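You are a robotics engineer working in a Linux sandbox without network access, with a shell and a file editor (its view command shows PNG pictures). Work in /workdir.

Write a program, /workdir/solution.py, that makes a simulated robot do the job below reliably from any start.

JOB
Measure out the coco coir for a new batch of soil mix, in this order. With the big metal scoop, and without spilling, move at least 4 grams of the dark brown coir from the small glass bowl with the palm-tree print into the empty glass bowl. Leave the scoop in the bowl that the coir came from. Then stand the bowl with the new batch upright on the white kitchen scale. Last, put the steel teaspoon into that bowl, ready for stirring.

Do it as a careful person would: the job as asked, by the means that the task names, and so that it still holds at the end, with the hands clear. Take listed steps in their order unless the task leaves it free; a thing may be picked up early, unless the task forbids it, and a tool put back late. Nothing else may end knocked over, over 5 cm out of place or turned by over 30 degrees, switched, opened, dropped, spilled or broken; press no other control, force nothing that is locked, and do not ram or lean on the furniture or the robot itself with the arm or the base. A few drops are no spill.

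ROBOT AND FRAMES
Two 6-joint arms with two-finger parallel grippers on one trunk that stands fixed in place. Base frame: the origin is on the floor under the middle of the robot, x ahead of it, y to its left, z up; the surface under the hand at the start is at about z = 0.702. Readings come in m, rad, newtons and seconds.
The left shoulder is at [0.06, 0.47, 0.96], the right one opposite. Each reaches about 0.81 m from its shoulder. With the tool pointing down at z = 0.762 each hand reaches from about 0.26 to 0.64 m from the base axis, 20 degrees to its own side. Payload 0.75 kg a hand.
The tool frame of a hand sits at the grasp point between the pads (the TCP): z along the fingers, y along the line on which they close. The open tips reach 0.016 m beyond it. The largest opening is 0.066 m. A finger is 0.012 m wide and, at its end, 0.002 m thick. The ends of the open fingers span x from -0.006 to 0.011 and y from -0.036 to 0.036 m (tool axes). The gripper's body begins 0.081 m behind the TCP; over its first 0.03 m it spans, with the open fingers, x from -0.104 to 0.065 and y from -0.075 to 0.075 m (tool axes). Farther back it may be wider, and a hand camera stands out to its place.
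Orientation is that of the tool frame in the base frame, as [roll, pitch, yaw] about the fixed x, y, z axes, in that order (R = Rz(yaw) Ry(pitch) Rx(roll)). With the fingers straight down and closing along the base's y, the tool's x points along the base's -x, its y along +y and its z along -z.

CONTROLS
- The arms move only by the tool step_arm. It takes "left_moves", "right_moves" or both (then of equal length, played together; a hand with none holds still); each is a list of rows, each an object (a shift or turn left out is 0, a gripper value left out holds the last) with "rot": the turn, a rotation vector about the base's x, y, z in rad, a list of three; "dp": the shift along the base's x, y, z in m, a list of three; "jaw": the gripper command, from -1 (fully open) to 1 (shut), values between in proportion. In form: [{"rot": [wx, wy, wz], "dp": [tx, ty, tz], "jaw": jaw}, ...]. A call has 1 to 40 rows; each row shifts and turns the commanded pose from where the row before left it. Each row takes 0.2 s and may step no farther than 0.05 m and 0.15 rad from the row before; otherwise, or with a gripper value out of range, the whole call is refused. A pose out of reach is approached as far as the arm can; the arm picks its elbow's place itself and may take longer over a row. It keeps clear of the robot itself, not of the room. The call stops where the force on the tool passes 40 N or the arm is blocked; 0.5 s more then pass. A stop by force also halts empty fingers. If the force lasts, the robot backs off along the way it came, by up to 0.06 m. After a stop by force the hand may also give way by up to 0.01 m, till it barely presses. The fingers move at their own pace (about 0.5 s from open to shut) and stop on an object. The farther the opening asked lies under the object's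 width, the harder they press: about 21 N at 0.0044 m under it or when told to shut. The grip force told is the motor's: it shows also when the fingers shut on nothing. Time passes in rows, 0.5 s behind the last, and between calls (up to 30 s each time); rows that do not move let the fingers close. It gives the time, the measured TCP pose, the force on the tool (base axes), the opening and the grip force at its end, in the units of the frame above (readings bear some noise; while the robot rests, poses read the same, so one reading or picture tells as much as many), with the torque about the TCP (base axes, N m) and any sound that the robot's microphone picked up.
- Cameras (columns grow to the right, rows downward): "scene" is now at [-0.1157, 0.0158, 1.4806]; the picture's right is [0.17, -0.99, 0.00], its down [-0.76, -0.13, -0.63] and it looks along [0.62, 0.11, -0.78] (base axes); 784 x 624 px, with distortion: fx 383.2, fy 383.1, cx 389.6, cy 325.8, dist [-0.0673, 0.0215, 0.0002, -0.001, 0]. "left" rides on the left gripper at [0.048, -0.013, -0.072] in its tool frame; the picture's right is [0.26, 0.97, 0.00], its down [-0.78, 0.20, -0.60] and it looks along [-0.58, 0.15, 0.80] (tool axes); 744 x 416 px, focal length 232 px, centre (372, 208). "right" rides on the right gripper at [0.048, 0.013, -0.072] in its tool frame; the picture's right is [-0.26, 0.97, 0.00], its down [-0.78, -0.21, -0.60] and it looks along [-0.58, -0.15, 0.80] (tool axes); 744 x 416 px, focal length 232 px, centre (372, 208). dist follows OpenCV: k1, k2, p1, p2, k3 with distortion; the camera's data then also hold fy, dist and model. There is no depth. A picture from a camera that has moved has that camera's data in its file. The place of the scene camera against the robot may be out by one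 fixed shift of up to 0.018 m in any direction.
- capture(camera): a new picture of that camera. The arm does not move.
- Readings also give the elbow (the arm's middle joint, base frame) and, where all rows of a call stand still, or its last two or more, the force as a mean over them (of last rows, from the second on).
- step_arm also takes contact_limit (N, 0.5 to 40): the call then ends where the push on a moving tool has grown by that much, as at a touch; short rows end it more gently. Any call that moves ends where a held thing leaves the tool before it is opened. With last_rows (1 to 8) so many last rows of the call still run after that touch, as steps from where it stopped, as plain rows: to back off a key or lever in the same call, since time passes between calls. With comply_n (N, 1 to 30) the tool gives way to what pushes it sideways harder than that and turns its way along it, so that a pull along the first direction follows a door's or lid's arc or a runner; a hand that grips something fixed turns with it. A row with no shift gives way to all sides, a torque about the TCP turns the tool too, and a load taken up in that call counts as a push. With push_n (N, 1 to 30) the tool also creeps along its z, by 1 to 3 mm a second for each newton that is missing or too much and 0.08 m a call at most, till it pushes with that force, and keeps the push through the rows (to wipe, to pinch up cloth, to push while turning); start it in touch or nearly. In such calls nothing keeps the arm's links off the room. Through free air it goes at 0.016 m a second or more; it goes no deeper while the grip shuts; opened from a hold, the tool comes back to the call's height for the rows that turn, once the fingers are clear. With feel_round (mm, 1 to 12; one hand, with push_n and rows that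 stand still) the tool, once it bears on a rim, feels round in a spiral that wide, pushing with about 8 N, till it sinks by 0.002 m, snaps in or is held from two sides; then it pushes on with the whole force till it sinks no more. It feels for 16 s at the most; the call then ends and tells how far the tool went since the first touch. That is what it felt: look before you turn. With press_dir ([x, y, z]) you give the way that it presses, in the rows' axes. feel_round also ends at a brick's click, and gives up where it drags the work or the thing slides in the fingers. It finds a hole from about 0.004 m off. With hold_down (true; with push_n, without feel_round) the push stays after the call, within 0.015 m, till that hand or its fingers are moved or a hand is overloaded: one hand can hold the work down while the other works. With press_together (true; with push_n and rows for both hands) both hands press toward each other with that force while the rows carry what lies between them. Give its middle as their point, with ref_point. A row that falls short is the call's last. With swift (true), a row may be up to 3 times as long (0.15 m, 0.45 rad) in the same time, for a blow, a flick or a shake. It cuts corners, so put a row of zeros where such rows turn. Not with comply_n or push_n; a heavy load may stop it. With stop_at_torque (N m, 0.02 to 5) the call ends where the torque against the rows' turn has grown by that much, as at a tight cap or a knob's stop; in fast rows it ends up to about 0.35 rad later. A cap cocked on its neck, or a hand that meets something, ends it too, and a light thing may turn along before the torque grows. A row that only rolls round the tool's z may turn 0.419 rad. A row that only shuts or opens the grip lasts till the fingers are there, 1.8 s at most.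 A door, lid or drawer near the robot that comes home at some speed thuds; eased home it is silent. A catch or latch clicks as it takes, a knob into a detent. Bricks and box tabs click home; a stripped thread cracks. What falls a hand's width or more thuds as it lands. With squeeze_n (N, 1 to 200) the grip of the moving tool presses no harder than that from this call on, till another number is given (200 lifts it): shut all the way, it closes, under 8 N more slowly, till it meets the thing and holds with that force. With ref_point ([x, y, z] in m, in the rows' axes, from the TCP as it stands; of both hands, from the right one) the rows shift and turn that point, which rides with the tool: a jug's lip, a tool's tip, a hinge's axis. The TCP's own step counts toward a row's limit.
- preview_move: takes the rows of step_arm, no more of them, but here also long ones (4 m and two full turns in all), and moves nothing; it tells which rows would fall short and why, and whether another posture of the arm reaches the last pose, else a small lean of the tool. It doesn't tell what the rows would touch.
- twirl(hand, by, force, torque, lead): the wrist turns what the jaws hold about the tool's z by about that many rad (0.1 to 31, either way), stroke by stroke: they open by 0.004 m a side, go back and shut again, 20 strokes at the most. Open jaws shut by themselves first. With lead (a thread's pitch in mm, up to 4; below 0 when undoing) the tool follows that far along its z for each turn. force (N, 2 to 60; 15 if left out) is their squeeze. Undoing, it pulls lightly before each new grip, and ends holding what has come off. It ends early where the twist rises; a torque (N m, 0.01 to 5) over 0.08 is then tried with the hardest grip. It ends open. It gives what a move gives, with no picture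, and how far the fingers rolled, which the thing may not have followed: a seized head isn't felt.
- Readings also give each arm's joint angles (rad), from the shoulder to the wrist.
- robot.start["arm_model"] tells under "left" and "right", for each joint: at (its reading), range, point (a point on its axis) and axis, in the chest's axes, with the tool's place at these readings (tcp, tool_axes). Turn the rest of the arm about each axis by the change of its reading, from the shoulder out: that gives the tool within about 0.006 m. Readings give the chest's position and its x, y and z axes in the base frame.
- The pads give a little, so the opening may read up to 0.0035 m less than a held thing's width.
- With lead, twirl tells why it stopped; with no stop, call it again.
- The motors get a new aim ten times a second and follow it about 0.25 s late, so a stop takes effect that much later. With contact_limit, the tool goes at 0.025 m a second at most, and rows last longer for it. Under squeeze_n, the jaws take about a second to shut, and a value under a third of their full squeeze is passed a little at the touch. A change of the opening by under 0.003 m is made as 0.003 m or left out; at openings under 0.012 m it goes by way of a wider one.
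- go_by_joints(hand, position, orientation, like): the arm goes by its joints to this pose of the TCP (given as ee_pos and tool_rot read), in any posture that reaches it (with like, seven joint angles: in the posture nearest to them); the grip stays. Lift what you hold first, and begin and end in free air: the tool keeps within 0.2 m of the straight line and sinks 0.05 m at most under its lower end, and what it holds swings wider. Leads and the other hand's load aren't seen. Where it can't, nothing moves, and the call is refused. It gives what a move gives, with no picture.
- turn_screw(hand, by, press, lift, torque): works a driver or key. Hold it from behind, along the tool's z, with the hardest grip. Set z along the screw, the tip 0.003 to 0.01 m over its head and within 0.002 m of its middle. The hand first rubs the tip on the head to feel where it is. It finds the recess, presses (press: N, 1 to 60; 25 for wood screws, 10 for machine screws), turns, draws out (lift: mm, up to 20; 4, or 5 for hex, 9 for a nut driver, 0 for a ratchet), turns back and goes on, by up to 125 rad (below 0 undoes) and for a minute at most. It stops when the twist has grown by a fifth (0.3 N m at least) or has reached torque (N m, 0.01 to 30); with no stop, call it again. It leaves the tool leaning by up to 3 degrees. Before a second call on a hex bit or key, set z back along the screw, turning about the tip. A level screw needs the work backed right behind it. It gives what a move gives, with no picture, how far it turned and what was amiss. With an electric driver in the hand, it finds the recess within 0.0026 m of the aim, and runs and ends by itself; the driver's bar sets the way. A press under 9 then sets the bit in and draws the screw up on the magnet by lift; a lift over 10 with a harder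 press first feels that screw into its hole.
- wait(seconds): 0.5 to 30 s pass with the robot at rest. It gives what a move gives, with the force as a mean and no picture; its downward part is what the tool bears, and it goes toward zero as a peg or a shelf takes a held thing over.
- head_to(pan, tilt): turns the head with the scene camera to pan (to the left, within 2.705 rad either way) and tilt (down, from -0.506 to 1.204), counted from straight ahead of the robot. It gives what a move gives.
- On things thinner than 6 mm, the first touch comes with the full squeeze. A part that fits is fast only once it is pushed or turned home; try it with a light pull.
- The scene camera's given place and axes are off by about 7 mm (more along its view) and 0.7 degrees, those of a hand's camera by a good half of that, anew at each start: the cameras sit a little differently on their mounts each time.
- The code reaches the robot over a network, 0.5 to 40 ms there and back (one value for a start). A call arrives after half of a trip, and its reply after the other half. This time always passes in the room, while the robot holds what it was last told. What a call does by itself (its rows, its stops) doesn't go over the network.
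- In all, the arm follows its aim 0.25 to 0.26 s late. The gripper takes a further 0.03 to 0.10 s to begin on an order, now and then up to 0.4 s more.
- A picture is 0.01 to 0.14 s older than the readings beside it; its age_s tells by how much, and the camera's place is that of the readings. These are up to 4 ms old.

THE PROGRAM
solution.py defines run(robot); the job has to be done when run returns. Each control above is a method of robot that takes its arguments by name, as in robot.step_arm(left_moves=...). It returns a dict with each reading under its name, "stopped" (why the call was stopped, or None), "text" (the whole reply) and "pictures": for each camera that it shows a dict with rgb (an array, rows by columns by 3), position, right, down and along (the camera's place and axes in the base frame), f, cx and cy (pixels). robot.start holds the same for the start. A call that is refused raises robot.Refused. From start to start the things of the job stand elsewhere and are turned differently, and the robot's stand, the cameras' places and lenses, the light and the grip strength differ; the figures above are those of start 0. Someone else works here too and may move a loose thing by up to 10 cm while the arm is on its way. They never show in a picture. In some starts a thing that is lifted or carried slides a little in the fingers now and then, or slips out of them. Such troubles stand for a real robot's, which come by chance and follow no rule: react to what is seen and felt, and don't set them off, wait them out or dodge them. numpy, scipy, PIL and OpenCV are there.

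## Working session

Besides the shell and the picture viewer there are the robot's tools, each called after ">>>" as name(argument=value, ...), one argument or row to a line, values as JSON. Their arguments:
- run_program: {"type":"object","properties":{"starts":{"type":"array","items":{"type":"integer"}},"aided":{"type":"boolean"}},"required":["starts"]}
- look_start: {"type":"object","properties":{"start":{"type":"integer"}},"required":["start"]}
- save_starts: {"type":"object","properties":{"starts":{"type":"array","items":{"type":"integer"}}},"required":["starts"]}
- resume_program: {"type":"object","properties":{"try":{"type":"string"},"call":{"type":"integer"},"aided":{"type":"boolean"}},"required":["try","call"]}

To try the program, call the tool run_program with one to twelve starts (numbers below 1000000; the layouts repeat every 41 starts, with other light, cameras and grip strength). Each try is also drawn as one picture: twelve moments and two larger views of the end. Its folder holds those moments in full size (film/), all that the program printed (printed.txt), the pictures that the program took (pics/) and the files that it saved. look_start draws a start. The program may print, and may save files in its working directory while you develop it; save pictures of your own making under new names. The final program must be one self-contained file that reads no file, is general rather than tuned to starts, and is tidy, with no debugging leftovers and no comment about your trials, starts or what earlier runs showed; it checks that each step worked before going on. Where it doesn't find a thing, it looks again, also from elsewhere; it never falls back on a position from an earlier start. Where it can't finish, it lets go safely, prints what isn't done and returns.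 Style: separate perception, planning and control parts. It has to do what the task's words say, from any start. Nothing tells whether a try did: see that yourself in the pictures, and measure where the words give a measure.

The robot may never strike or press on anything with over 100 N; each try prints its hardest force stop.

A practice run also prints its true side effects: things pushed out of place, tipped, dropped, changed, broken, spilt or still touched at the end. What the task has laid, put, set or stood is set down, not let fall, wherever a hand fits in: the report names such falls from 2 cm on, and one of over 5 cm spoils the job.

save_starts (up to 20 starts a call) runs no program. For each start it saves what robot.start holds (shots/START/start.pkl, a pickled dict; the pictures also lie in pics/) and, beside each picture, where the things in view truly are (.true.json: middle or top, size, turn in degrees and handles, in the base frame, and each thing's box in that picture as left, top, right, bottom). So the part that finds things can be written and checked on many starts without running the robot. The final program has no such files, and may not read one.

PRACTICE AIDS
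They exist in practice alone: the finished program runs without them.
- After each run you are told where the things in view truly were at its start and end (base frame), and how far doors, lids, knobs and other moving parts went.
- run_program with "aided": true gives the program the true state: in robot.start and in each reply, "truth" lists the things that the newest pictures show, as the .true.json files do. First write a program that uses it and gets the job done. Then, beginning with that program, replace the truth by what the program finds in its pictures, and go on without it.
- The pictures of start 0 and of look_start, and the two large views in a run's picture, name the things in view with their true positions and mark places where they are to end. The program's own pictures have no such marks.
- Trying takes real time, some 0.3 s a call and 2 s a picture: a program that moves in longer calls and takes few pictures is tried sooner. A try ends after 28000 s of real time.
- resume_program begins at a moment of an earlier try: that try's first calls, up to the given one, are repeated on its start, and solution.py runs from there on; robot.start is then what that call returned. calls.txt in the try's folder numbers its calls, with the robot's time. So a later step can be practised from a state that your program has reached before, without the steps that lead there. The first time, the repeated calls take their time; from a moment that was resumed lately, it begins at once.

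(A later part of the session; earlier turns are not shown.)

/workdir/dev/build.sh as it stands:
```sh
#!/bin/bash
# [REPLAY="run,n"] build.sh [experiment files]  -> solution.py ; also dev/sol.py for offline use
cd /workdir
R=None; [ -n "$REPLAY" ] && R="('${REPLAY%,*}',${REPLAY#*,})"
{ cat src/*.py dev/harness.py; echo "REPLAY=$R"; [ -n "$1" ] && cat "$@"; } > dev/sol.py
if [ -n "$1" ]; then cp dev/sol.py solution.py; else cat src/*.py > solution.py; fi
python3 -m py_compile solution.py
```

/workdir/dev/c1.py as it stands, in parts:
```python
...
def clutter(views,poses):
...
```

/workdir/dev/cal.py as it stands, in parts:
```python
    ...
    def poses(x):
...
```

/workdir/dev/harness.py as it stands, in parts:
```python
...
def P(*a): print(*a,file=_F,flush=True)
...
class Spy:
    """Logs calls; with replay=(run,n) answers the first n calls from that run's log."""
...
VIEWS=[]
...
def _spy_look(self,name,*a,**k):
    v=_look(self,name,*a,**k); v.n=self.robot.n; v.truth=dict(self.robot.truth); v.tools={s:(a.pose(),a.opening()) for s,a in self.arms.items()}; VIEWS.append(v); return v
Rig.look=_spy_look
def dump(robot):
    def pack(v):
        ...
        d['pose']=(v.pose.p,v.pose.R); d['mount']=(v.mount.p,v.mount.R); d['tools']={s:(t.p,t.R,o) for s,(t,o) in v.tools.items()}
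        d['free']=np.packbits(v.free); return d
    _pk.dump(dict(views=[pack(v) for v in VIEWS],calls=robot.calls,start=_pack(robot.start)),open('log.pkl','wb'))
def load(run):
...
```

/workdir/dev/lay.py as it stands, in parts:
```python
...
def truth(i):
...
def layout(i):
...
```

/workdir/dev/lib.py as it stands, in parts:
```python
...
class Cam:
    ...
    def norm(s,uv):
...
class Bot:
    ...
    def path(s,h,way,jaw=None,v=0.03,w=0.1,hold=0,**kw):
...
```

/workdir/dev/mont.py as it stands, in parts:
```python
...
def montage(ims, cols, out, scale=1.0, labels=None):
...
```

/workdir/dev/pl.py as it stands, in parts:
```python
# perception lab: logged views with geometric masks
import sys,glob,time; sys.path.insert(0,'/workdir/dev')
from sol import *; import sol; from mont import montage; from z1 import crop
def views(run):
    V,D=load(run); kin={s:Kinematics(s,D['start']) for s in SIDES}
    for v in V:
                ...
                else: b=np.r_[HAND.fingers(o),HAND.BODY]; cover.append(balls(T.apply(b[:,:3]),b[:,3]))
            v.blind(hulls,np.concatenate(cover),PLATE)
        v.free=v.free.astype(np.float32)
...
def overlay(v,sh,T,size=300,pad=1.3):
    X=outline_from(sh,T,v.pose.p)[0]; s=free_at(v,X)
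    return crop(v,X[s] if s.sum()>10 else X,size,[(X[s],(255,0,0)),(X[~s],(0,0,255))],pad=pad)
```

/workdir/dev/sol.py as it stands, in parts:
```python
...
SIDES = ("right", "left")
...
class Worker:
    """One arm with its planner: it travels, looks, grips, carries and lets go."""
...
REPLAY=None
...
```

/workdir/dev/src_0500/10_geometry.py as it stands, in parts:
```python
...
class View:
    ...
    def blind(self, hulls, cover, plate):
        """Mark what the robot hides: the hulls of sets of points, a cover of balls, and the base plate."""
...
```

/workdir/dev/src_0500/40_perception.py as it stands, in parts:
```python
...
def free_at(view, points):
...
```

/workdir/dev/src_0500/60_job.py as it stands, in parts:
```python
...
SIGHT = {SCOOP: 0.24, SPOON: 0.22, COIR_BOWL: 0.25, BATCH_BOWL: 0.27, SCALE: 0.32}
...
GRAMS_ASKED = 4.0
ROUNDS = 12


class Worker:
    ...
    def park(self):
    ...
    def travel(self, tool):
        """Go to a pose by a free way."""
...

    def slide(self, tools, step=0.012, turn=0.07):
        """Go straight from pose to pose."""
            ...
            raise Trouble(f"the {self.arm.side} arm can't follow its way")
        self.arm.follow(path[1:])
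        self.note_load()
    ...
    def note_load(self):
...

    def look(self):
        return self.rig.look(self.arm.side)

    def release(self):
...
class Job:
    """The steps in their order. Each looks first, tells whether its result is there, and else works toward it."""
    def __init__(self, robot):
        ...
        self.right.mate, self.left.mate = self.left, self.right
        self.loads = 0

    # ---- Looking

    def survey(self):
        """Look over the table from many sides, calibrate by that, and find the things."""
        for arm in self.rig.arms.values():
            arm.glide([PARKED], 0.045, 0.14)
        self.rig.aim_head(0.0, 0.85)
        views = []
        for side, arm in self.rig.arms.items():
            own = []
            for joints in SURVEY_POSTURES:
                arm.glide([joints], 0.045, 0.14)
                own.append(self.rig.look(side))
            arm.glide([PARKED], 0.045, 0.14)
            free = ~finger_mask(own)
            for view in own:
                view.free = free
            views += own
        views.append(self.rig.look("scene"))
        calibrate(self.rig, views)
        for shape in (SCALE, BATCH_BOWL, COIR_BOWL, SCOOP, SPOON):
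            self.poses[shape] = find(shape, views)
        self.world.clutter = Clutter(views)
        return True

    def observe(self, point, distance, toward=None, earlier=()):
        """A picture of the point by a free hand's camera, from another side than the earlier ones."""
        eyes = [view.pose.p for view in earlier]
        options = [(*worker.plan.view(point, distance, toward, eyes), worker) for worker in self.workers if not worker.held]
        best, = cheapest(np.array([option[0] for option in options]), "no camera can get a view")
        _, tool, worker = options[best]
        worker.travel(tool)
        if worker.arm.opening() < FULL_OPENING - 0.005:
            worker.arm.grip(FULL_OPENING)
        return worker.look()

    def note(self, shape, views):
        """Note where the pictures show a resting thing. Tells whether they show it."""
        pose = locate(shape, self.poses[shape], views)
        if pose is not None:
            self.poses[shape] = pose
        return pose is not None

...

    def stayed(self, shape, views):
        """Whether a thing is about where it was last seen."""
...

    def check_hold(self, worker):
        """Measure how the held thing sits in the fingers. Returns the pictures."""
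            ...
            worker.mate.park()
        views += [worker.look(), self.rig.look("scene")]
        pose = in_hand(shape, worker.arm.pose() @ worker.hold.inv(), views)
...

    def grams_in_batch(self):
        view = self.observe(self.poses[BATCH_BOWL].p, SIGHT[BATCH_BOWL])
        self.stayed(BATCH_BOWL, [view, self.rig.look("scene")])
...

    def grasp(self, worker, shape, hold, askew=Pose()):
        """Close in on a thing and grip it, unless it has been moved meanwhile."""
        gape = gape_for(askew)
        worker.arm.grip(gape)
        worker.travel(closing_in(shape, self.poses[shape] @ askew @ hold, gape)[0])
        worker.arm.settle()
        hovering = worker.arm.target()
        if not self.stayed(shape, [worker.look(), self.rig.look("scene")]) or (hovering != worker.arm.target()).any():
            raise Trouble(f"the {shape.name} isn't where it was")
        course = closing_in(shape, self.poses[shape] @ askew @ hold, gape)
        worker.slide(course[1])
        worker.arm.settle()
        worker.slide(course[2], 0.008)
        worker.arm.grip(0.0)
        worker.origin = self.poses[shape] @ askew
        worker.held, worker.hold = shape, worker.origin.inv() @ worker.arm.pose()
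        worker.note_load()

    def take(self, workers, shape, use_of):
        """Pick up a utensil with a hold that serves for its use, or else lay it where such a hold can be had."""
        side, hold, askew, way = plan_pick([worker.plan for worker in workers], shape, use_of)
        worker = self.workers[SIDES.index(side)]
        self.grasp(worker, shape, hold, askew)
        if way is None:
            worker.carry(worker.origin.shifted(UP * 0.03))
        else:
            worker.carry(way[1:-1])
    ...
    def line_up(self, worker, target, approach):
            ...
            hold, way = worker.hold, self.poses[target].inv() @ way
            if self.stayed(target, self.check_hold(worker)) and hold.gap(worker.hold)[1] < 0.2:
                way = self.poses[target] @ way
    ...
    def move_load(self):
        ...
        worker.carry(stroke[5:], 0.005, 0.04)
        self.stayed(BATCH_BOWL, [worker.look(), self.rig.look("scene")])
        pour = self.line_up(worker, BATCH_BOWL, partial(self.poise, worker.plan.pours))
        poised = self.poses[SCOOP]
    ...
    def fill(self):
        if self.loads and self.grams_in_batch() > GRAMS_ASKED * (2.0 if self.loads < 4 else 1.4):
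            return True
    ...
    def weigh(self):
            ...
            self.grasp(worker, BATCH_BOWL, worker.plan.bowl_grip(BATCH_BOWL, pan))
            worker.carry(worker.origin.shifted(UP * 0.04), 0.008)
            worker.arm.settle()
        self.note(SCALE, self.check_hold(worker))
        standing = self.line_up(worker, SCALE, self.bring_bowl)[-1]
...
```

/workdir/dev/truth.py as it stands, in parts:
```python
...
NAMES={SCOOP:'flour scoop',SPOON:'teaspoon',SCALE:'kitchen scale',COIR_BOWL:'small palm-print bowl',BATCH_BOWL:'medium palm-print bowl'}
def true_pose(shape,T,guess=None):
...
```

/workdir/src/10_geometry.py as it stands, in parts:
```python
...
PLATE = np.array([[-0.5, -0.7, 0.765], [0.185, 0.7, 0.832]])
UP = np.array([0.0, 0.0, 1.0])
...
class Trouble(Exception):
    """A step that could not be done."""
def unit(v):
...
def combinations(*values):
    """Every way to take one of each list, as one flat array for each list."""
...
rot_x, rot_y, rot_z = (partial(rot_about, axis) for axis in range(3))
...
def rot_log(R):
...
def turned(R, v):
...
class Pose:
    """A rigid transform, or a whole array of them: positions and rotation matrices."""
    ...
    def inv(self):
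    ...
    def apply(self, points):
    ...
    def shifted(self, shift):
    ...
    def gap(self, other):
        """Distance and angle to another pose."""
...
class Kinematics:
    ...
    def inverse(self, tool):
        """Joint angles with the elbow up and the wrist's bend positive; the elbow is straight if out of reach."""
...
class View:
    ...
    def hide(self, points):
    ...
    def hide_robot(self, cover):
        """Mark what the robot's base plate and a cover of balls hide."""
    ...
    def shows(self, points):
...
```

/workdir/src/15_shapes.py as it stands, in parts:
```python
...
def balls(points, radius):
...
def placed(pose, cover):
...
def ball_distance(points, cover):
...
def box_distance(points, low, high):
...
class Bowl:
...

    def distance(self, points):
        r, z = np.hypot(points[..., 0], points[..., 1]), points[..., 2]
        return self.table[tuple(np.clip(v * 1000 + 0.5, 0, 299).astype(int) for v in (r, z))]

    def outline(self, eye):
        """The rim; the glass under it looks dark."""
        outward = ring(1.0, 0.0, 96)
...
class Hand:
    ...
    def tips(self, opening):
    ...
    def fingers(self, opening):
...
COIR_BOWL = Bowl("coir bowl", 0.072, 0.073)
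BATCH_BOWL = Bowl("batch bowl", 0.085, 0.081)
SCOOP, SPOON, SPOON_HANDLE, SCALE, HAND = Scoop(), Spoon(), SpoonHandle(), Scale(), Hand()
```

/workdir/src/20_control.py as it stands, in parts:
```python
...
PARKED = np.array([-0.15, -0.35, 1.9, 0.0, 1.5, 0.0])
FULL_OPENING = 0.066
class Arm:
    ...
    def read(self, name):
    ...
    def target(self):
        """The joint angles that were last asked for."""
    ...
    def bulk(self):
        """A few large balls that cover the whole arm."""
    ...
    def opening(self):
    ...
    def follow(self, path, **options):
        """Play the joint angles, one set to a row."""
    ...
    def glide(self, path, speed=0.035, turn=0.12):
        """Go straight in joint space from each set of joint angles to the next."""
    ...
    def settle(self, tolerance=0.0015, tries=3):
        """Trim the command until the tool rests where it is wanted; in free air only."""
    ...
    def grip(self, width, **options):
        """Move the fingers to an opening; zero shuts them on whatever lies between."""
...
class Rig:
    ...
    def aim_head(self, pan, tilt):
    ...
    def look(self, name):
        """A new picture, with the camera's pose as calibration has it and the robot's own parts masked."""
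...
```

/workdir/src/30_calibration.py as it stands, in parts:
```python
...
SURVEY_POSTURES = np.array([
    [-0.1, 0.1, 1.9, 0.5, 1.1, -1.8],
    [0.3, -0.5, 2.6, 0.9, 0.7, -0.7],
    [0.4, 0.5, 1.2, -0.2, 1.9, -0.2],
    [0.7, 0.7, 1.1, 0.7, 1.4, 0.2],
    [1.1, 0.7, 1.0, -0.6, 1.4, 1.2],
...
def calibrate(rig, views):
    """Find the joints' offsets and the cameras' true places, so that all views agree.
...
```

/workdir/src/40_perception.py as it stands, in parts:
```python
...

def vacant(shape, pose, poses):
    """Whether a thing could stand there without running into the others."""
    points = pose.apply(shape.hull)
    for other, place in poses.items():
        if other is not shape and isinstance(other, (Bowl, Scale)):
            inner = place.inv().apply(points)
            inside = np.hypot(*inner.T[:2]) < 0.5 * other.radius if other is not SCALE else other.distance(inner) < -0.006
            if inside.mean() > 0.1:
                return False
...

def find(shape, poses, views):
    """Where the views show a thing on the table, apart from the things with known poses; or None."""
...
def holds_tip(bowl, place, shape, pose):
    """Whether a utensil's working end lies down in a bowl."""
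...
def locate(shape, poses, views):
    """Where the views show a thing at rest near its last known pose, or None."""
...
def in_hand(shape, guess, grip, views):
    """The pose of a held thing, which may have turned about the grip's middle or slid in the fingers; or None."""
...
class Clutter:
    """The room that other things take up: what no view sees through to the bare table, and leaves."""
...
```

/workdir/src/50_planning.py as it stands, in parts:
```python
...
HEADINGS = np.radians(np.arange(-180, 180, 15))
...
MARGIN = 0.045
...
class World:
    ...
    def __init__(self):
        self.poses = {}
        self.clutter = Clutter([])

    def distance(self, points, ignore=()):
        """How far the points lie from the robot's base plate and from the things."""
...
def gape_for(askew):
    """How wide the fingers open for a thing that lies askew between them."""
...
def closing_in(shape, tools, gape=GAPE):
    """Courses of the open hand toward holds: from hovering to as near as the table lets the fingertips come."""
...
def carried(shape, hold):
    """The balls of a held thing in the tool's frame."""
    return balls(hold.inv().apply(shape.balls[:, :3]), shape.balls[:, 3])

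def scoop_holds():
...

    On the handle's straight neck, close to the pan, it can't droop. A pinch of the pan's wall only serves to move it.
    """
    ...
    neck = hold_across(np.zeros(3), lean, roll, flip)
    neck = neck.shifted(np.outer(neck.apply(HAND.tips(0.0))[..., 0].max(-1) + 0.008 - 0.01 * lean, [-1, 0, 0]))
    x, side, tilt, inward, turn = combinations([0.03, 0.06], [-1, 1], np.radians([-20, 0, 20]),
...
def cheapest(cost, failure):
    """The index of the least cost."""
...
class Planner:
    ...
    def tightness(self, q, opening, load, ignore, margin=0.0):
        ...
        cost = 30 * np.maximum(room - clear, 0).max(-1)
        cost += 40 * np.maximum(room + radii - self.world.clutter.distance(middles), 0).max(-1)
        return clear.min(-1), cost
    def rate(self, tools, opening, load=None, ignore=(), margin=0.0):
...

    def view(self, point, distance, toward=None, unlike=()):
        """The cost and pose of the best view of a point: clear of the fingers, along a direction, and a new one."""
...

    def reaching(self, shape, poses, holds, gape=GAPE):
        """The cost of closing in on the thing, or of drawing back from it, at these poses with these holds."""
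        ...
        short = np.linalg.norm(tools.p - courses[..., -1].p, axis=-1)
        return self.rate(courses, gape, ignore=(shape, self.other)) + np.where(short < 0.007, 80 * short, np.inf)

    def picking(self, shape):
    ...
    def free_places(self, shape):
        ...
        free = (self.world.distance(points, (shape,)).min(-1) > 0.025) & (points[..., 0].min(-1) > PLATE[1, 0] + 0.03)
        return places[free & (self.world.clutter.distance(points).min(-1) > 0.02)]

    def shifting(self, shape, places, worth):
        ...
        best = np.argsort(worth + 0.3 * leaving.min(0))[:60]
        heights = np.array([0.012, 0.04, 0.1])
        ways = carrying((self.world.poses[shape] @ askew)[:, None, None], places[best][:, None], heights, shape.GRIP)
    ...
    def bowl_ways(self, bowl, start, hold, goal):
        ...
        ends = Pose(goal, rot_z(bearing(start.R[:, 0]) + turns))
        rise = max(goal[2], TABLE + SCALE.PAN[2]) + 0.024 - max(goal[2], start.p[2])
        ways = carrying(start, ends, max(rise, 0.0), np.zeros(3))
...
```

```bash
cd /workdir; export OMP_NUM_THREADS=1 OPENBLAS_NUM_THREADS=1; cat > dev/ed.py <<'E'
import re
G,S,C,K,P_,L,J=['/workdir/src/'+f for f in ('10_geometry.py','15_shapes.py','20_control.py','30_calibration.py','40_perception.py','50_planning.py','60_job.py')]
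def sub(path,a,b,n=1):
    s=open(path).read(); assert s.count(a)>=1,(path,a); assert n==0 or s.count(a)==1,('many',a); open(path,'w').write(s.replace(a,b))
def between(path,a,b,new):
    s=open(path).read(); i=s.index(a); j=s.index(b,i) if b else len(s); open(path,'w').write(s[:i]+new+s[j:])
E
python3 - <<'E'
import sys; sys.path.insert(0,'dev')
from ed import *
between(P_,'def vacant(','def find(','''def vacant(shape, pose, poses):
    """Whether a thing's middle lies beside the bowls and the scale, as it must unless it is being weighed."""
    return not any(other.covers(poses[other].inv().apply(pose.apply(shape.MIDDLE)))
                   for other in {COIR_BOWL, BATCH_BOWL, SCALE} & set(poses) - {shape}
                   if {shape, other} != {BATCH_BOWL, SCALE})


''')
sub(S,'''    def outline(self, eye):
        """The rim; the glass''','''    def covers(self, point):
        return np.hypot(*point[:2]) < 0.7 * self.radius

    def outline(self, eye):
        """The rim; the glass''')
sub(S,'''    def distance(self, points):
        return box_distance(points, [*-self.HALF''','''    def covers(self, point):
        return (np.abs(point[:2]) < self.HALF).all()

    def distance(self, points):
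        return box_distance(points, [*-self.HALF''')
# planning
sub(L,'''        self.poses = {}
        self.clutter = Clutter([])
''','''        self.poses = {}
        self.clutter = Clutter({}, [])
        self.failed_grips = []
''')
sub(L,'''    return balls(hold.inv().apply(shape.balls[:, :3]), shape.balls[:, 3])''','''    return placed(hold.inv(), shape.balls)''')
sub(L,'''    On the handle's straight neck, close to the pan, it can't droop. A pinch''','''    On the handle's neck, with the fingertips against the pan, it can't droop. A pinch''')
sub(L,'''neck.apply(HAND.tips(0.0))[..., 0].max(-1) + 0.008 - 0.01 * lean, [-1, 0, 0]))''','''neck.apply(HAND.tips(0.0))[..., 0].max(-1) + 0.001, [-1, 0, 0]))''')
between(L,'    def view(self','    def reaching(','''    def view(self, points, distance, toward=None, unlike=()):
        """The cost and pose of the best view of the points: clear of the fingers, along a direction, and a new one."""
        point, camera = (points.min(0) + points.max(0)) / 2, self.arm.camera
        around, dip, roll, farther, nod = combinations(HEADINGS[::2], np.radians([40, 55, 70, 85]), HEADINGS[::2],
                                                       [0.0, 0.06, 0.14], [0.25, 0.45])
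        aim = rot_z(around) @ rot_y(np.pi / 2 + dip) @ rot_z(roll)
        sight = aim[..., 2]
        R = aim @ rot_x(-0.07 * self.arm.kin.sign) @ rot_y(nod)
        tools = Pose(point - (distance + farther)[:, None] * sight - turned(R, camera.pose.p), R)
        cost = 1 - sight @ unit(-UP if toward is None else toward) + 4 * farther
        cost += 0.04 * np.abs(self.arm.inverse(tools) - self.arm.target()).sum(-1)
        cost += 2.5 * (1 - camera.shows(tools.inv().apply(points)).mean(-1))
        line = point - sight[:, None] * np.linspace(0.06, distance, 5)[:, None]
        cost += 20 * np.maximum(0.03 - ball_distance(line, self.other.bulk()).min(-1), 0)
        for eye in unlike:
            cost += 6 * np.maximum(sight @ unit(point - eye) - 0.8, 0)
        cost += 2 * self.rate(tools[:, None], FULL_OPENING, margin=MARGIN)
        return cost.min(), tools[cost.argmin()]

''')
sub(L,'''        return self.rate(courses, gape, ignore=(shape, self.other)) + np.where(short < 0.007, 80 * short, np.inf)
''','''        cost = self.rate(courses, gape, ignore=(shape, self.other)) + np.where(short < 0.007, 80 * short, np.inf)
        for failed in self.world.failed_grips:
            alike = (tools.R * failed.R).sum((-1, -2)) > 2.9
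            cost += 0.5 * (alike & (np.linalg.norm(tools.p - failed.p, axis=-1) < 0.02))
        return cost
''')
sub(L,'''        return places[free & (self''','''        free &= places.p[:, 1] < self.world.poses[SCALE].p[1]
        return places[free & (self''')
sub(L,'np.array([0.012, 0.04, 0.1])','np.array([0.012, 0.04] if shape is SCOOP else [0.012, 0.04, 0.1])')
sub(L,'TABLE + SCALE.PAN[2]) + 0.024','TABLE + SCALE.PAN[2]) + 0.028')
sub(L,'''        cost += 40 * np.maximum(room + radii - self.world.clutter.distance(middles), 0).max(-1)''','''        cost += 60 * np.maximum(room + radii - self.world.clutter.distance(middles), 0).max(-1)''')
# job
between(J,'    def survey(self):','    def stayed(','''    def survey(self):
        """Look over the table from many sides, calibrate by that, and find the things."""
        for arm in self.rig.arms.values():
            arm.glide([PARKED], 0.045, 0.14)
        self.rig.aim_head(0.0, 0.85)
        postures = SURVEY_POSTURES + np.array([0.12, -0.1, 0, 0, 0, 0.5]) * np.sin(2.0 * self.surveys)
        self.surveys += 1
        views = []
        for side, arm in self.rig.arms.items():
            for joints in postures:
                arm.glide([joints], 0.045, 0.14)
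                views.append(self.rig.look(side))
            arm.glide([PARKED], 0.045, 0.14)
        views.append(self.rig.look("scene"))
        calibrate(self.rig, views)
        self.poses.clear()
        for shape in (SCALE, BATCH_BOWL, COIR_BOWL, SCOOP, SPOON):
            pose = find(shape, self.poses, views)
            if pose is None:
                raise Trouble(f"the {shape.name} can't be found")
            self.poses[shape] = pose
        self.world.clutter = Clutter(self.poses, views)
        return True

    def observe(self, shape, farther=0.0, toward=None, earlier=()):
        """A picture of a thing by a free hand's camera, from another side than the earlier ones."""
        points, eyes = self.poses[shape].apply(shape.outline(UP)[0][::4]), [view.pose.p for view in earlier]
        options = [(*worker.plan.view(points, SIGHT[shape] + farther, toward, eyes), worker)
                   for worker in self.workers if not worker.held]
        best, = cheapest(np.array([option[0] for option in options]), "no camera can get a view")
        _, tool, worker = options[best]
        worker.travel(tool)
        if worker.arm.opening() < FULL_OPENING - 0.005:
            worker.arm.grip(FULL_OPENING)
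        return worker.look()

    def note(self, shape, views):
        """Note where the pictures show a resting thing. Tells whether they show it."""
        pose = locate(shape, self.poses, views)
        if pose is not None:
            self.poses[shape] = pose
        return pose is not None

    def inspect(self, shape):
        """Look at a resting thing from close by, and from farther off as long as it isn't found."""
        views = []
        for farther in (0.0, 0.0, 0.08, 0.08, 0.15, 0.15):
            views.append(self.observe(shape, farther, earlier=views))
            if len(views) > 1:
                latest = views[-3:] + [self.rig.look("scene")]
                if self.note(shape, latest):
                    return latest
        raise Trouble(f"the {shape.name} can't be found")

''')
between(J,'    def check_hold(','    def grams_in_batch(','''    def check_hold(self, worker, target):
        """Measure how the held thing sits in the fingers. Returns pictures of the target beside it."""
        shape, pose = worker.held, self.poses[worker.held]
        aside = np.cross(UP, pose.R[:, 0]) if shape is SCOOP else np.zeros(3)
        aside *= np.sign(aside @ (pose.p - worker.mate.arm.kin.shoulder))
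        views = [self.observe(shape, toward=aside - UP)]
        views.append(self.observe(target, earlier=views))
        worker.mate.park()
        views += [worker.look(), self.rig.look("scene")]
        if shape is not SPOON:
            pose = in_hand(shape, worker.arm.pose() @ worker.hold.inv(), worker.arm.pose(), views)
            if pose is None:
                raise Trouble(f"the {shape.name} isn't seen in the hand")
            worker.hold = pose.inv() @ worker.arm.pose()
        worker.note_load()
        if shape is SCOOP:
            for view in views:
                view.hide(pose.apply(shape.hull))
        return views

    def lies_in(self, shape, bowl):
        return holds_tip(bowl, self.poses[bowl], shape, self.poses[shape])

''')
sub(J,'self.observe(self.poses[BATCH_BOWL].p, SIGHT[BATCH_BOWL])','self.observe(BATCH_BOWL)')
sub(J,'''    def look(self):
        return self.rig.look(self.arm.side)
''','''    def look(self, slack=0.002):
        """A picture by the hand's camera; with little slack, what it shows is placed as this hand sees it."""
        view = self.rig.look(self.arm.side)
        view.slack[:2] = slack
        return view
''')
sub(J,'views += [worker.look(), self','views += [worker.look(0.0005), self')
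between(J,'    def grasp(','    def take(','''    def grasp(self, worker, shape, hold, askew=Pose()):
        """Close in on a thing and grip it, unless it has been moved meanwhile."""
        gape = gape_for(askew)
        ahead = np.array([NUDGE * (shape is SCOOP and hold.p[0] < 0), 0, 0])
        landing = askew @ hold.shifted(-ahead)
        worker.arm.grip(gape)
        worker.travel(closing_in(shape, self.poses[shape] @ landing, gape)[0])
        worker.arm.settle()
        hovering = worker.arm.target()
        if not self.stayed(shape, [worker.look(0.0003), self.rig.look("scene")]) or (hovering != worker.arm.target()).any():
            raise Trouble(f"the {shape.name} isn't where it was")
        course = closing_in(shape, self.poses[shape] @ landing, gape)
        self.world.failed_grips.append(self.poses[shape] @ askew @ hold)
        worker.slide(course[1])
        worker.arm.settle()
        worker.slide(course[2], 0.008, contact_limit=25)
        if ahead.any():
            worker.arm.grip(0.7 * gape)
            worker.slide(course[2].shifted(self.poses[shape].R @ ahead * 1.3), 0.006)
        worker.arm.grip(0.0)
        worker.origin = self.poses[shape] @ askew
        worker.held, worker.hold = shape, worker.origin.inv() @ worker.arm.pose()
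        worker.note_load()
        self.world.failed_grips.pop()

''')
sub(J,'ROUNDS = 12\n','NUDGE = 0.009\nROUNDS = 12\n')
sub(J,'def slide(self, tools, step=0.012, turn=0.07):','def slide(self, tools, step=0.012, turn=0.07, **options):')
sub(J,'self.arm.follow(path[1:])','self.arm.follow(path[1:], **options)')
sub(J,'self.stayed(target, self.check_hold(worker))','self.stayed(target, self.check_hold(worker, target))')
sub(J,'self.note(SCALE, self.check_hold(worker))','self.note(SCALE, self.check_hold(worker, SCALE))')
sub(J,'''        self.stayed(BATCH_BOWL, [worker.look(), self.rig.look("scene")])
        pour''','''        pour''')
sub(J,'self.loads = 0\n','self.surveys = self.loads = 0\n')
sub(J,'GRAMS_ASKED * (2.0 if self.loads < 4 else 1.4)','GRAMS_ASKED * (1.75 if self.loads < 4 else 1.3)')
sub(J,'worker.origin.shifted(UP * 0.04), 0.008)','worker.origin.shifted(UP * 0.045), 0.008)')
E
cat > dev/trace.py <<'E'
# logging around the job
def _fmt(T): return 'None' if T is None else f"{np.round(T.p*1000).astype(int)} ypr{np.round(Rotation.from_matrix(T.R).as_euler('ZYX',degrees=True)).astype(int)}"
def _traced(cls,name,after=None):
    f=getattr(cls,name)
    def g(self,*a,**k):
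        rob=self.rig.robot; sh=[x.name for x in a if hasattr(x,'name')]
        P(f"[{rob.n} v{len(VIEWS)} t{self.rig.reading['clock']:.0f}]",name,*sh)
        r=f(self,*a,**k)
        if after: after(self,r,*a)
        return r
    setattr(cls,name,g)
def _held(job,r,w,*a):
    t=job.rig.robot.truth.get(NAMES[w.held]); P('   held',w.held.name,'open',round(w.arm.opening(),4),'F',np.round(w.arm.read('contact_force'),0),'hold',_fmt(w.hold),(t['centre'],t['tilt']) if t else '')
for _n in ('survey','inspect','take','move_load','fill','leave_scoop','weigh','add_spoon'): _traced(Job,_n)
_traced(Job,'grams_in_batch',lambda job,r:(P('   grams',r),print(f'g={r:.1f}',end=' ')))
_attempt=Job.attempt
def _att(s,a):
    r=_attempt(s,a)
    if isinstance(r,Exception): P('   TROUBLE',s.rig.robot.n,r); print('T:',s.rig.robot.n,str(r)[:70])
    return r
Job.attempt=_att
_traced(Job,'grasp',lambda job,r,w,sh,hold,*a:P('   ->',w.arm.side,'open',w.arm.opening(),'planned',_fmt(hold),'err',(w.hold.p-hold.p)*1000)); _traced(Job,'check_hold',_held); _traced(Worker,'release')
FITS=[]; _refine=refine; _last=[]
def refine(*a,**k):
    r=_refine(*a,**k); _last.append(r); return r
def _logged(name):
    f=globals()[name]
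    def g(shape,*a):
        _last.clear(); views=a[-1]; before=a[0].get(shape) if isinstance(a[0],dict) else a[0]; t0=_time.process_time()
        args=[{s.name:(T.p,T.R) for s,T in x.items()} if isinstance(x,dict) else (x.p,x.R) for x in a[:-1]]
        r=f(shape,*a); ids=[VIEWS.index(v) for v in views]
        FITS.append((name,shape.name,args,ids,None if r is None else (r.p,r.R)))
        own=[e for p,e in _last if r is not None and np.linalg.norm(p.p-r.p)<1e-9]; far=[e for p,e in _last if len(e) and (r is None or np.linalg.norm(p.apply(shape.MIDDLE)-r.apply(shape.MIDDLE))>0.03)]
        ev=lambda es:(lambda e:f'{e.mean():.2f}/{len(e)}')(max(es,key=lambda e:(e-0.15).sum())) if es else '-'
        mv='' if r is None or before is None else f"moved {np.round((r.apply(shape.MIDDLE)-before.apply(shape.MIDDLE))*1000).astype(int)} {np.degrees(before.gap(r)[1]):.0f}deg"
        P(f'   #{len(FITS)-1} {name} {shape.name} v{ids[0]}-{ids[-1]} {_fmt(r)} ev {ev(own)} other {ev(far)} {mv} {_time.process_time()-t0:.1f}s')
        return r
    globals()[name]=g
for _n in ('find','locate','in_hand'): _logged(_n)
_take0=Spy._take
def _take(s,r):
    for t in r.get('truth') or []:
        o=s.truth.get(t['name'])
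        if o and 'centre' in t and 'button' not in t['name'] and 'tumbler' not in t['name'] and (np.abs(np.array(o['centre'])-t['centre']).max()>0.003 or o.get('tilt')!=t.get('tilt')) and not any(w.held and NAMES[w.held]==t['name'] for w in (JOB[0].workers if JOB else [])):
            P('   MOVED',s.n+1,t['name'],o['centre'],o['yaw'],'->',t['centre'],t['yaw'],'tilt',t['tilt'])
    _take0(s,r)
Spy._take=_take
JOB=[]; _init=Job.__init__
def _job_init(s,robot): _init(s,robot); JOB[:]=[s]
Job.__init__=_job_init
_run=run
def run(robot):
    robot=Spy(robot,REPLAY)
    try: _run(robot)
    except Exception: P(_tb.format_exc()); print(_tb.format_exc()[-400:])
    finally: dump(robot,FITS)
E
python3 - <<'E'
import sys; sys.path.insert(0,'/workdir/dev')
from ed import *
H='/workdir/dev/harness.py'
sub(H,'def dump(robot):','def dump(robot,fits=()):')
sub(H,"np.packbits(v.free)","np.packbits(v.free0>0.5); d.pop('free0')")
sub(H,"calls=robot.calls,","calls=robot.calls,fits=fits,")
sub(H,"v.n=self.robot.n;","v.n=self.robot.n; v.free0=v.free.astype(bool);")
sub('/workdir/dev/pl.py',"v.blind(hulls,np.concatenate(cover),PLATE)","v.hide_robot(np.concatenate(cover)); [v.hide(h) for h in hulls]")
sub('/workdir/dev/pl.py',"free_at(v,X)","v.shows(X)")
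E
dev/build.sh dev/truth.py; cat > dev/p6.py <<'E'
# in_hand on old logs (scoop, bowl); survey find + clutter
from pl import *
ims=[];lab=[]
for run in sys.argv[1:]:
    V,D=views(run); lines=open(f'/workdir/runs/{run}/out.txt').read().split('\n')
    t0=time.time(); poses={}
    for sh in (SCALE,BATCH_BOWL,COIR_BOWL,SCOOP,SPOON):
        poses[sh]=find(sh,poses,V[:17]); print(sh.name,np.round((poses[sh].apply(sh.MIDDLE)-true_pose(sh,V[16].truth).apply(sh.MIDDLE))*1000),end=' ')
    c=Clutter(poses,V[:17]); print(f'{time.time()-t0:.0f}s')
    off=(poses[BATCH_BOWL].p-true_pose(BATCH_BOWL,V[16].truth).p)
    ks=[int(l.split()[1][1:]) for l in lines if 'check_hold' in l]
    for k in ks[:2]+[k for k in ks if V[k+1].name=='scene'][:2]:
        sh=BATCH_BOWL if V[k+1].name=='scene' else SCOOP; vs=V[k:k+(2 if sh is BATCH_BOWL else 3)]; own=vs[-2]; own.slack[:2]=0.0005
        tool=own.tools[own.name][0]; T=true_pose(sh,vs[-1].truth).shifted(off)
        if sh is SCOOP: T=Pose(T.p,T.R@rot_x(np.arctan2((T.R.T@tool.R[:,2])[1],-(T.R.T@tool.R[:,2])[2])))
        p=in_hand(sh,T,tool,vs); print('  ',k,sh.name,None if p is None else (np.round((p.apply(sh.MIDDLE)-T.apply(sh.MIDDLE))*1000),np.degrees(rot_log(T.R.T@p.R)).round(),refine(sh,p,vs,[1e-3]*6,reach=0.002)[1].mean().round(2)),vs[-1].truth[NAMES[sh]]['tilt'])
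        if p: ims+=[overlay(v,sh,p,250) for v in vs[:2]]
montage(ims,8,'/workdir/view/m1.png',0.75)
E
python3 dev/p6.py 017_start34 017_start7 017_start22 017_start40 017_start29
```

```text
scale [ 9. -4.  0.] batch bowl [ 7. -5. -1.] coir bowl [ 6. -6. -1.] scoop [ 5. -6.  1.] teaspoon [ 8. -7. -0.] 15s
   27 scoop (array([-6., -4.,  3.]), array([16., -8., -4.]), np.float64(0.43)) 34
   32 scoop (array([-1., -2.,  2.]), array([ 2., -9., -1.]), np.float64(0.48)) 34
   58 batch bowl (array([ 7., -2., -3.]), array([ 3., -8.,  2.]), np.float64(0.5)) 6
   60 batch bowl (array([ 0., -2.,  3.]), array([ 0., -3.,  1.]), np.float64(0.49)) 6
scale [1. 1. 1.] batch bowl [ 1.  1. -1.] coir bowl [ 1.  1. -1.] scoop [-1.  2.  2.] teaspoon [ 1.  1. -0.] 16s
   22 scoop (array([-2.,  0.,  2.]), array([-17.,  -6.,  -1.]), np.float64(0.47)) 13
   27 scoop (array([0., 3., 5.]), array([-14.,  -8.,   1.]), np.float64(0.43)) 14
   53 batch bowl (array([ 6., -4.,  0.]), array([ 1., -2.,  2.]), np.float64(0.4)) 5
   55 batch bowl (array([13.,  2., -5.]), array([ 6., -5.,  4.]), np.float64(0.37)) 5
scale [0. 3. 0.] batch bowl [ 1.  3. -1.] coir bowl [ 2.  3. -0.] scoop [0. 4. 2.] teaspoon [-1.  3.  0.] 16s
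   22 scoop (array([-4.,  1.,  6.]), array([-17.,  -9.,   2.]), np.float64(0.39)) 15
   27 scoop (array([-4., -4., -0.]), array([-26.,  -6.,  -1.]), np.float64(0.5)) 15
   53 batch bowl (array([ 6., -2., -2.]), array([ 2., -6.,  3.]), np.float64(0.35)) 5
   55 batch bowl (array([-2., -3.,  3.]), array([-0., -3.,  1.]), np.float64(0.34)) 6
scale [2. 1. 0.] batch bowl [ 3.  2. -0.] coir bowl [ 4.  2. -0.] scoop [5. 0. 2.] teaspoon [3. 3. 0.] 16s
   32 scoop (array([ 4., -2.,  2.]), array([ 1., -6., -2.]), np.float64(0.56)) 21
   37 scoop (array([ 2., -2.,  3.]), array([-0., -5., -1.]), np.float64(0.55)) 14
   63 batch bowl (array([ 4., -8.,  2.]), array([1., 1., 4.]), np.float64(0.31)) 8
   65 batch bowl (array([ 1., -5.,  4.]), array([ 2., -0.,  2.]), np.float64(0.41)) 8
scale [ 8. -2.  0.] batch bowl [ 5. -3. -0.] coir bowl [ 3. -4. -0.] scoop [ 1. -2.  2.] teaspoon [ 4. -5.  0.] 16s
   27 scoop (array([-3., -2.,  5.]), array([ 8., -8., -1.]), np.float64(0.47)) 22
   32 scoop (array([ 2., -1.,  3.]), array([ 6., -5., -3.]), np.float64(0.42)) 15
   61 batch bowl (array([ 6., -2.,  0.]), array([-0., -4.,  1.]), np.float64(0.33)) 5
   63 batch bowl (array([ 9., -1., -1.]), array([ 1., -5.,  3.]), np.float64(0.4)) 5
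```

View /workdir/view/m1.png

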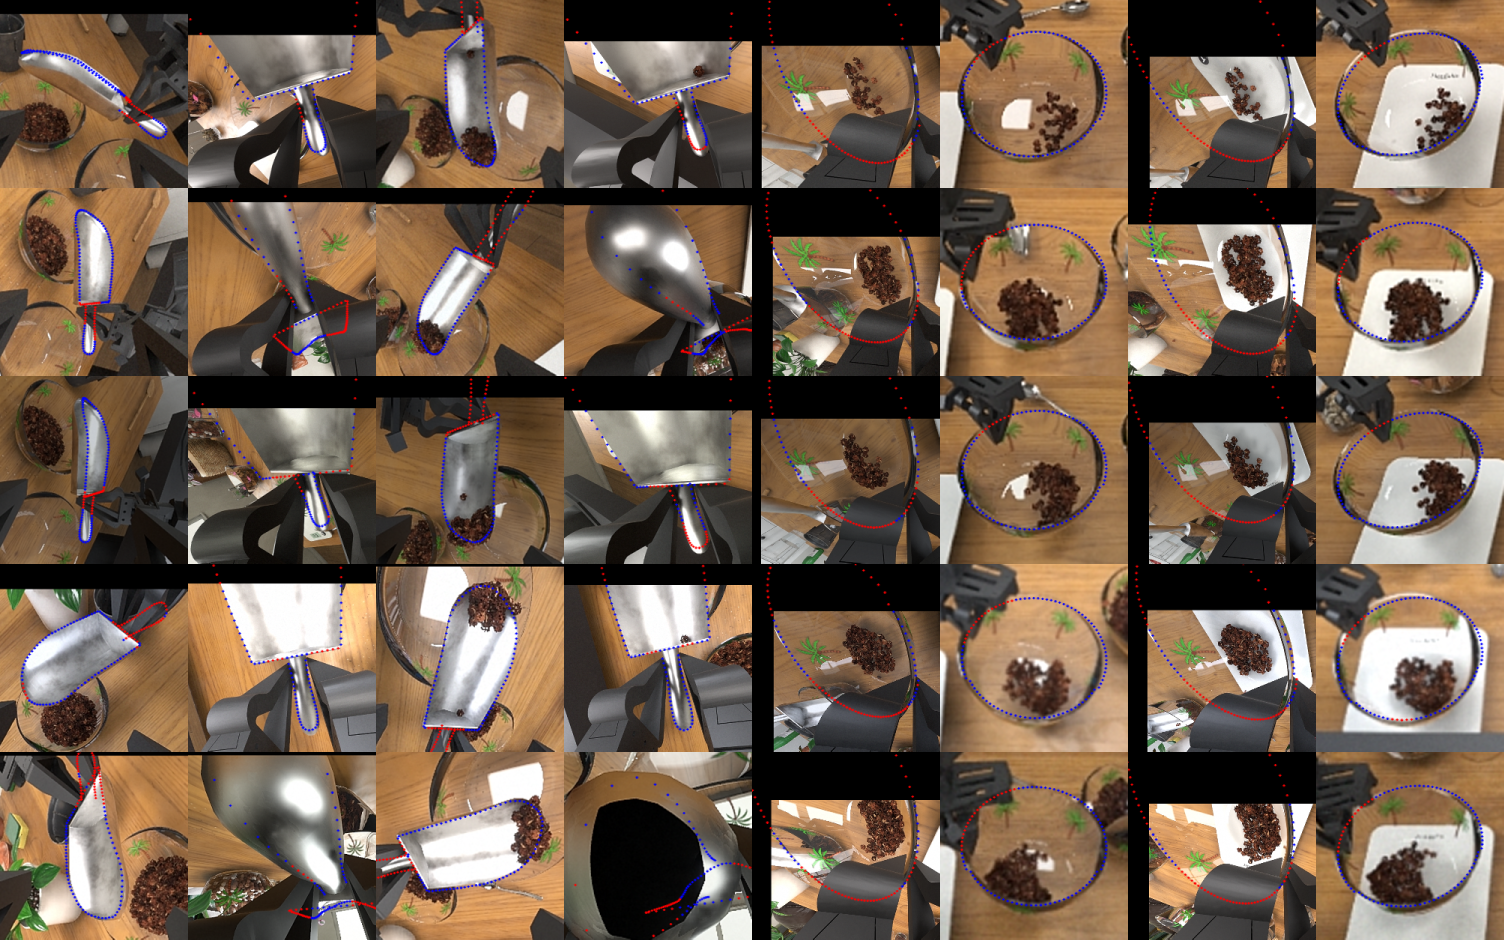

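```bash
cd /workdir; export OMP_NUM_THREADS=1 OPENBLAS_NUM_THREADS=1; cat dev/lay.py; cat dev/t1.py; dev/build.sh dev/truth.py dev/trace.py
```

```text
import sys,json,pickle; sys.path.insert(0,'/workdir/dev')
from sol import *
class Cyl:
    def __init__(s,r,h): s.r=r; s.h=h
    def distance(s,p):
        a=np.hypot(p[...,0],p[...,1])-s.r; b=p[...,2]-s.h
        return np.hypot(np.maximum(a,0),np.maximum(b,0))+np.minimum(np.maximum(a,b),0)
def truth(i):
    T={}
    for c in ['scene','left','right']:
        for t in json.load(open(f'/workdir/shots/{i}/pics/000_{c}.true.json'))['things']: T.setdefault(t['name'],t)
    return T
def flat(t,dyaw=0): return Pose(np.r_[t['centre'][:2],TABLE],rot_z(np.radians(t['yaw']+dyaw)))
class FakeRobot:
    def __init__(s,i): s.start=pickle.load(open(f'/workdir/shots/{i}/start.pkl','rb'))
def layout(i):
    T=truth(i); rig=Rig(FakeRobot(i)); w=World()
    if not all(n in T for n in('flour scoop','small palm-print bowl','medium palm-print bowl','kitchen scale')): return None
    w.poses[COIR_BOWL]=flat(T['small palm-print bowl'],90); w.poses[BATCH_BOWL]=flat(T['medium palm-print bowl'],90)
    w.poses[SCALE]=flat(T['kitchen scale'],90); w.poses[SCOOP]=flat(T['flour scoop'],180)@Pose([-0.02,0,0.022])
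    w.poses[Cyl(0.048,0.085)]=w.poses[COIR_BOWL].shifted([0.035,-0.2,0]); w.poses[Cyl(0.14,0.226)]=w.poses[COIR_BOWL].shifted([0.23,-0.15,0])
    w.poses[Cyl(0.072,0.073)]=w.poses[BATCH_BOWL].shifted([0.24,0.245,0]); w.poses[Cyl(0.114,0.113)]=w.poses[BATCH_BOWL].shifted([0.43,-0.055,0])
    return rig,w,T
def planners(rig,w): return [Planner(rig.arms[a],rig.arms[b],w) for a,b in (SIDES,SIDES[::-1])]
def park(rig):
    r=dict(rig.reading)
    for s,a in rig.arms.items():
        t=a.kin.forward(PARKED); r[s+'_ee_pos']=t.p; r[s+'_tool_rot']=Rotation.from_matrix(t.R).as_euler('xyz')
    rig.reading=r
    for a in rig.arms.values(): a.anchor()
def angles(h):
    z=h.R[:,2]; return f"lean {np.degrees(np.arcsin(z[0])):3.0f} roll {np.degrees(np.arctan2(z[1],-z[2])):3.0f} flip {int(h.R[0,0]<0)}"
from lay import *
import time
for i in (map(int,sys.argv[1:]) if sys.argv[1:] else range(41)):
    rig,w,T=layout(i); park(rig); R,L=planners(rig,w); t0=time.time(); msg=f"{i:2d} {w.poses[SCOOP].p[:2]}{np.degrees(bearing(w.poses[SCOOP].R[:,0])):4.0f}"
    if 'teaspoon' in T: w.poses[SPOON]=flat(T['teaspoon'])
    def pick(pl,shape,use):
        global msg
        for n in range(3):
            side,hold,sk,way=plan_pick(pl,shape,use); msg+=' '+side[0]
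            msg+=(' W' if shape is SCOOP and hold.p[0]>0 else ' |')+angles(hold).replace('lean','').replace('roll','').replace('flip','')+(f" sk{np.degrees(bearing(sk.R[:,0])):3.0f} x{hold.apply([0,0,0.012])[0]:.3f}" if shape is SPOON else '')
            if way is None: return hold
            msg+=f" -> {way[-1].p[:2]}{np.degrees(bearing(way[-1].R[:,0])):4.0f} h{way[1].p[2]-way[0].p[2]:.2f}"; w.poses[shape]=way[-1]
    try:
        hold=pick([R],SCOOP,Planner.scoop_use)
        st,c=R.strokes(hold); st=st[c.argmin()]; msg+=f" c{c.min():.1f} st{np.degrees(bearing(st[0].R[:,0])):4.0f}"
        ways,c=R.beddings(hold); w.poses[SCOOP]=ways[c.argmin(),-1]; msg+=f" bed {c.min():.1f}"
        goal=w.poses[SCALE].apply(SCALE.PAN); h=L.bowl_grip(BATCH_BOWL,goal); ways,c=L.bowl_ways(BATCH_BOWL,w.poses[BATCH_BOWL],h,goal); k=c.argmin()
        w.poses[BATCH_BOWL]=ways[k,-1]
        msg+=f" || spoon {w.poses[SPOON].p[:2]}"; pick([R,L],SPOON,Planner.spoon_use)
    except Trouble as e: msg+=' TROUBLE '+str(e)
    print(msg,f'{time.time()-t0:.0f}s')
```

```bash
cd /workdir; export OMP_NUM_THREADS=1 OPENBLAS_NUM_THREADS=1; cat > dev/dry.py <<'E'
# dry run with a perfect fake arm, to catch crashes before using the simulator
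from lay import *
import sol
for i in map(int,sys.argv[1:]):
    rig,w,T=layout(i)
    class R(FakeRobot):
        Refused=type('Refused',(Exception,),{})
        def __init__(s,i):
            super().__init__(i); s.start['truth']=list(T.values()); s.r=dict(s.start)
        def step_arm(s,**k):
            for side in SIDES:
                for row in k.get(side+'_moves',[]):
                    s.r[side+'_ee_pos']=np.array(s.r[side+'_ee_pos'])+row.get('dp',0); s.r['clock']+=0.2
                    s.r[side+'_tool_rot']=(Rotation.from_rotvec(row.get('rot',[0,0,0]))*Rotation.from_euler('xyz',s.r[side+'_tool_rot'])).as_euler('xyz')
                    if 'jaw' in row: s.r[side+'_opening']=max(0.01,(1-row['jaw'])*0.033)
            s.r['stopped']=None; return dict(s.r,pictures={})
        def wait(s,**k): return s.step_arm()
        head_to=wait
        def capture(s,camera): return s.start
    sol.calibrate=lambda *a:None; sol.locate=lambda shape,poses,*a:poses[shape]; sol.dump=lambda *r:None
    sol.find=lambda shape,*a:true_pose(shape,T); sol.in_hand=lambda s,g,*a:g; sol.coir_grams=lambda *a:9; C0=sol.Clutter.__init__; sol.Clutter.__init__=lambda s,p,v,C0=C0:C0(s,p,[])
    sol.Worker.grips=lambda s:True; sol.run(R(i)); print('ok')
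E
time python3 dev/dry.py 3 2>&1 | cut -c1-200
```

```text
[0 v0 t0] survey
[54 v17 t55] fill
[54 v17 t55] inspect scoop
[61 v20 t58] take scoop
[61 v20 t58] grasp scoop
   -> right open 0.01 planned [-12   0   0] ypr[   0    0 -165] err [ 1.906  0.945 -2.219]
[78 v22 t69] move_load
[82 v22 t78] check_hold coir bowl
   held scoop open 0.01 F [-0. -1.  0.] hold [-10   1  -2] ypr[   0    1 -165] ([0.33, -0.227, 0.723], 0)
[103 v26 t109] check_hold batch bowl
   held scoop open 0.01 F [-0. -1.  0.] hold [-10   1  -2] ypr[   0    1 -165] ([0.33, -0.227, 0.723], 0)
[122 v30 t140] fill
[122 v30 t140] grams_in_batch
   grams 9
g=9.0 [126 v32 t142] leave_scoop
[131 v32 t146] check_hold coir bowl
   held scoop open 0.01 F [-0. -1.  0.] hold [-10   1  -2] ypr[   0    1 -165] ([0.33, -0.227, 0.723], 0)
[146 v36 t164] release
[148 v36 t165] leave_scoop
[148 v36 t165] inspect scoop
[156 v39 t170] weigh
[156 v39 t170] inspect batch bowl
[164 v42 t183] grasp batch bowl
   -> left open 0.01 planned [21 78 67] ypr[ 165    0 -168] err [-0.195 -0.163 -4.131]
[182 v44 t191] check_hold scale
   held batch bowl open 0.01 F [1. 0. 1.] hold [21 78 63] ypr[ 165    0 -168] ([0.42, 0.05, 0.742], 0)
[196 v48 t206] check_hold scale
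   held batch bowl open 0.01 F [1. 0. 1.] hold [21 78 63] ypr[ 165    0 -168] ([0.42, 0.05, 0.742], 0)
[212 v52 t220] release
[214 v52 t222] weigh
[214 v52 t222] inspect batch bowl
[222 v55 t225] add_spoon
[222 v55 t225] inspect teaspoon
[229 v58 t229] take teaspoon
[229 v58 t229] grasp teaspoon
   -> left open 0.01 planned [-1  0 20] ypr[  0  36 180] err [-0.165  2.689 -3.024]
[248 v60 t246] release
[250 v60 t247] add_spoon
[250 v60 t247] inspect teaspoon
[258 v63 t252] take teaspoon
   TROUBLE 258 the teaspoon can't be picked up where it lies
T: 258 the teaspoon can't be picked up where it lies
[258 v63 t252] add_spoon
[258 v63 t252] inspect teaspoon
[265 v66 t256] take teaspoon
   TROUBLE 265 the teaspoon can't be picked up where it lies
T: 265 the teaspoon can't be picked up where it lies
[265 v66 t256] add_spoon
[265 v66 t256] inspect teaspoon
[272 v69 t259] take teaspoon
   TROUBLE 272 the teaspoon can't be picked up where it lies
T: 272 the teaspoon can't be picked up where it lies
[272 v69 t259] add_spoon
[272 v69 t259] inspect teaspoon
[279 v72 t262] take teaspoon
   TROUBLE 279 the teaspoon can't be picked up where it lies
T: 279 the teaspoon can't be picked up where it lies
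[279 v72 t262] add_spoon
[279 v72 t262] inspect teaspoon
[286 v75 t265] take teaspoon
   TROUBLE 286 the teaspoon can't be picked up where it lies
T: 286 the teaspoon can't be picked up where it lies
[286 v75 t265] add_spoon
[286 v75 t265] inspect teaspoon
[293 v78 t268] take teaspoon
   TROUBLE 293 the teaspoon can't be picked up where it lies
T: 293 the teaspoon can't be picked up where it lies
[293 v78 t268] add_spoon
[293 v78 t268] inspect teaspoon
[300 v81 t272] take teaspoon
   TROUBLE 300 the teaspoon can't be picked up where it lies
T: 300 the teaspoon can't be picked up where it lies
[300 v81 t272] add_spoon
[300 v81 t272] inspect teaspoon
[307 v84 t275] take teaspoon
   TROUBLE 307 the teaspoon can't be picked up where it lies
T: 307 the teaspoon can't be picked up where it lies
[307 v84 t275] add_spoon
[307 v84 t275] inspect teaspoon
[314 v87 t278] take teaspoon
   TROUBLE 314 the teaspoon can't be picked up where it lies
T: 314 the teaspoon can't be picked up where it lies
[314 v87 t278] add_spoon
[314 v87 t278] inspect teaspoon
[321 v90 t281] take teaspoon
   TROUBLE 321 the teaspoon can't be picked up where it lies
T: 321 the teaspoon can't be picked up where it lies
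[321 v90 t281] add_spoon
[321 v90 t281] inspect teaspoon
[328 v93 t284] take teaspoon
   TROUBLE 328 the teaspoon can't be picked up where it lies
T: 328 the teaspoon can't be picked up where it lies
Stopped, since the teaspoon can't be picked up where it lies. Not done: putting the teaspoon in.
ok
real	0m34.928s
user	0m34.297s
sys	0m0.460s
```

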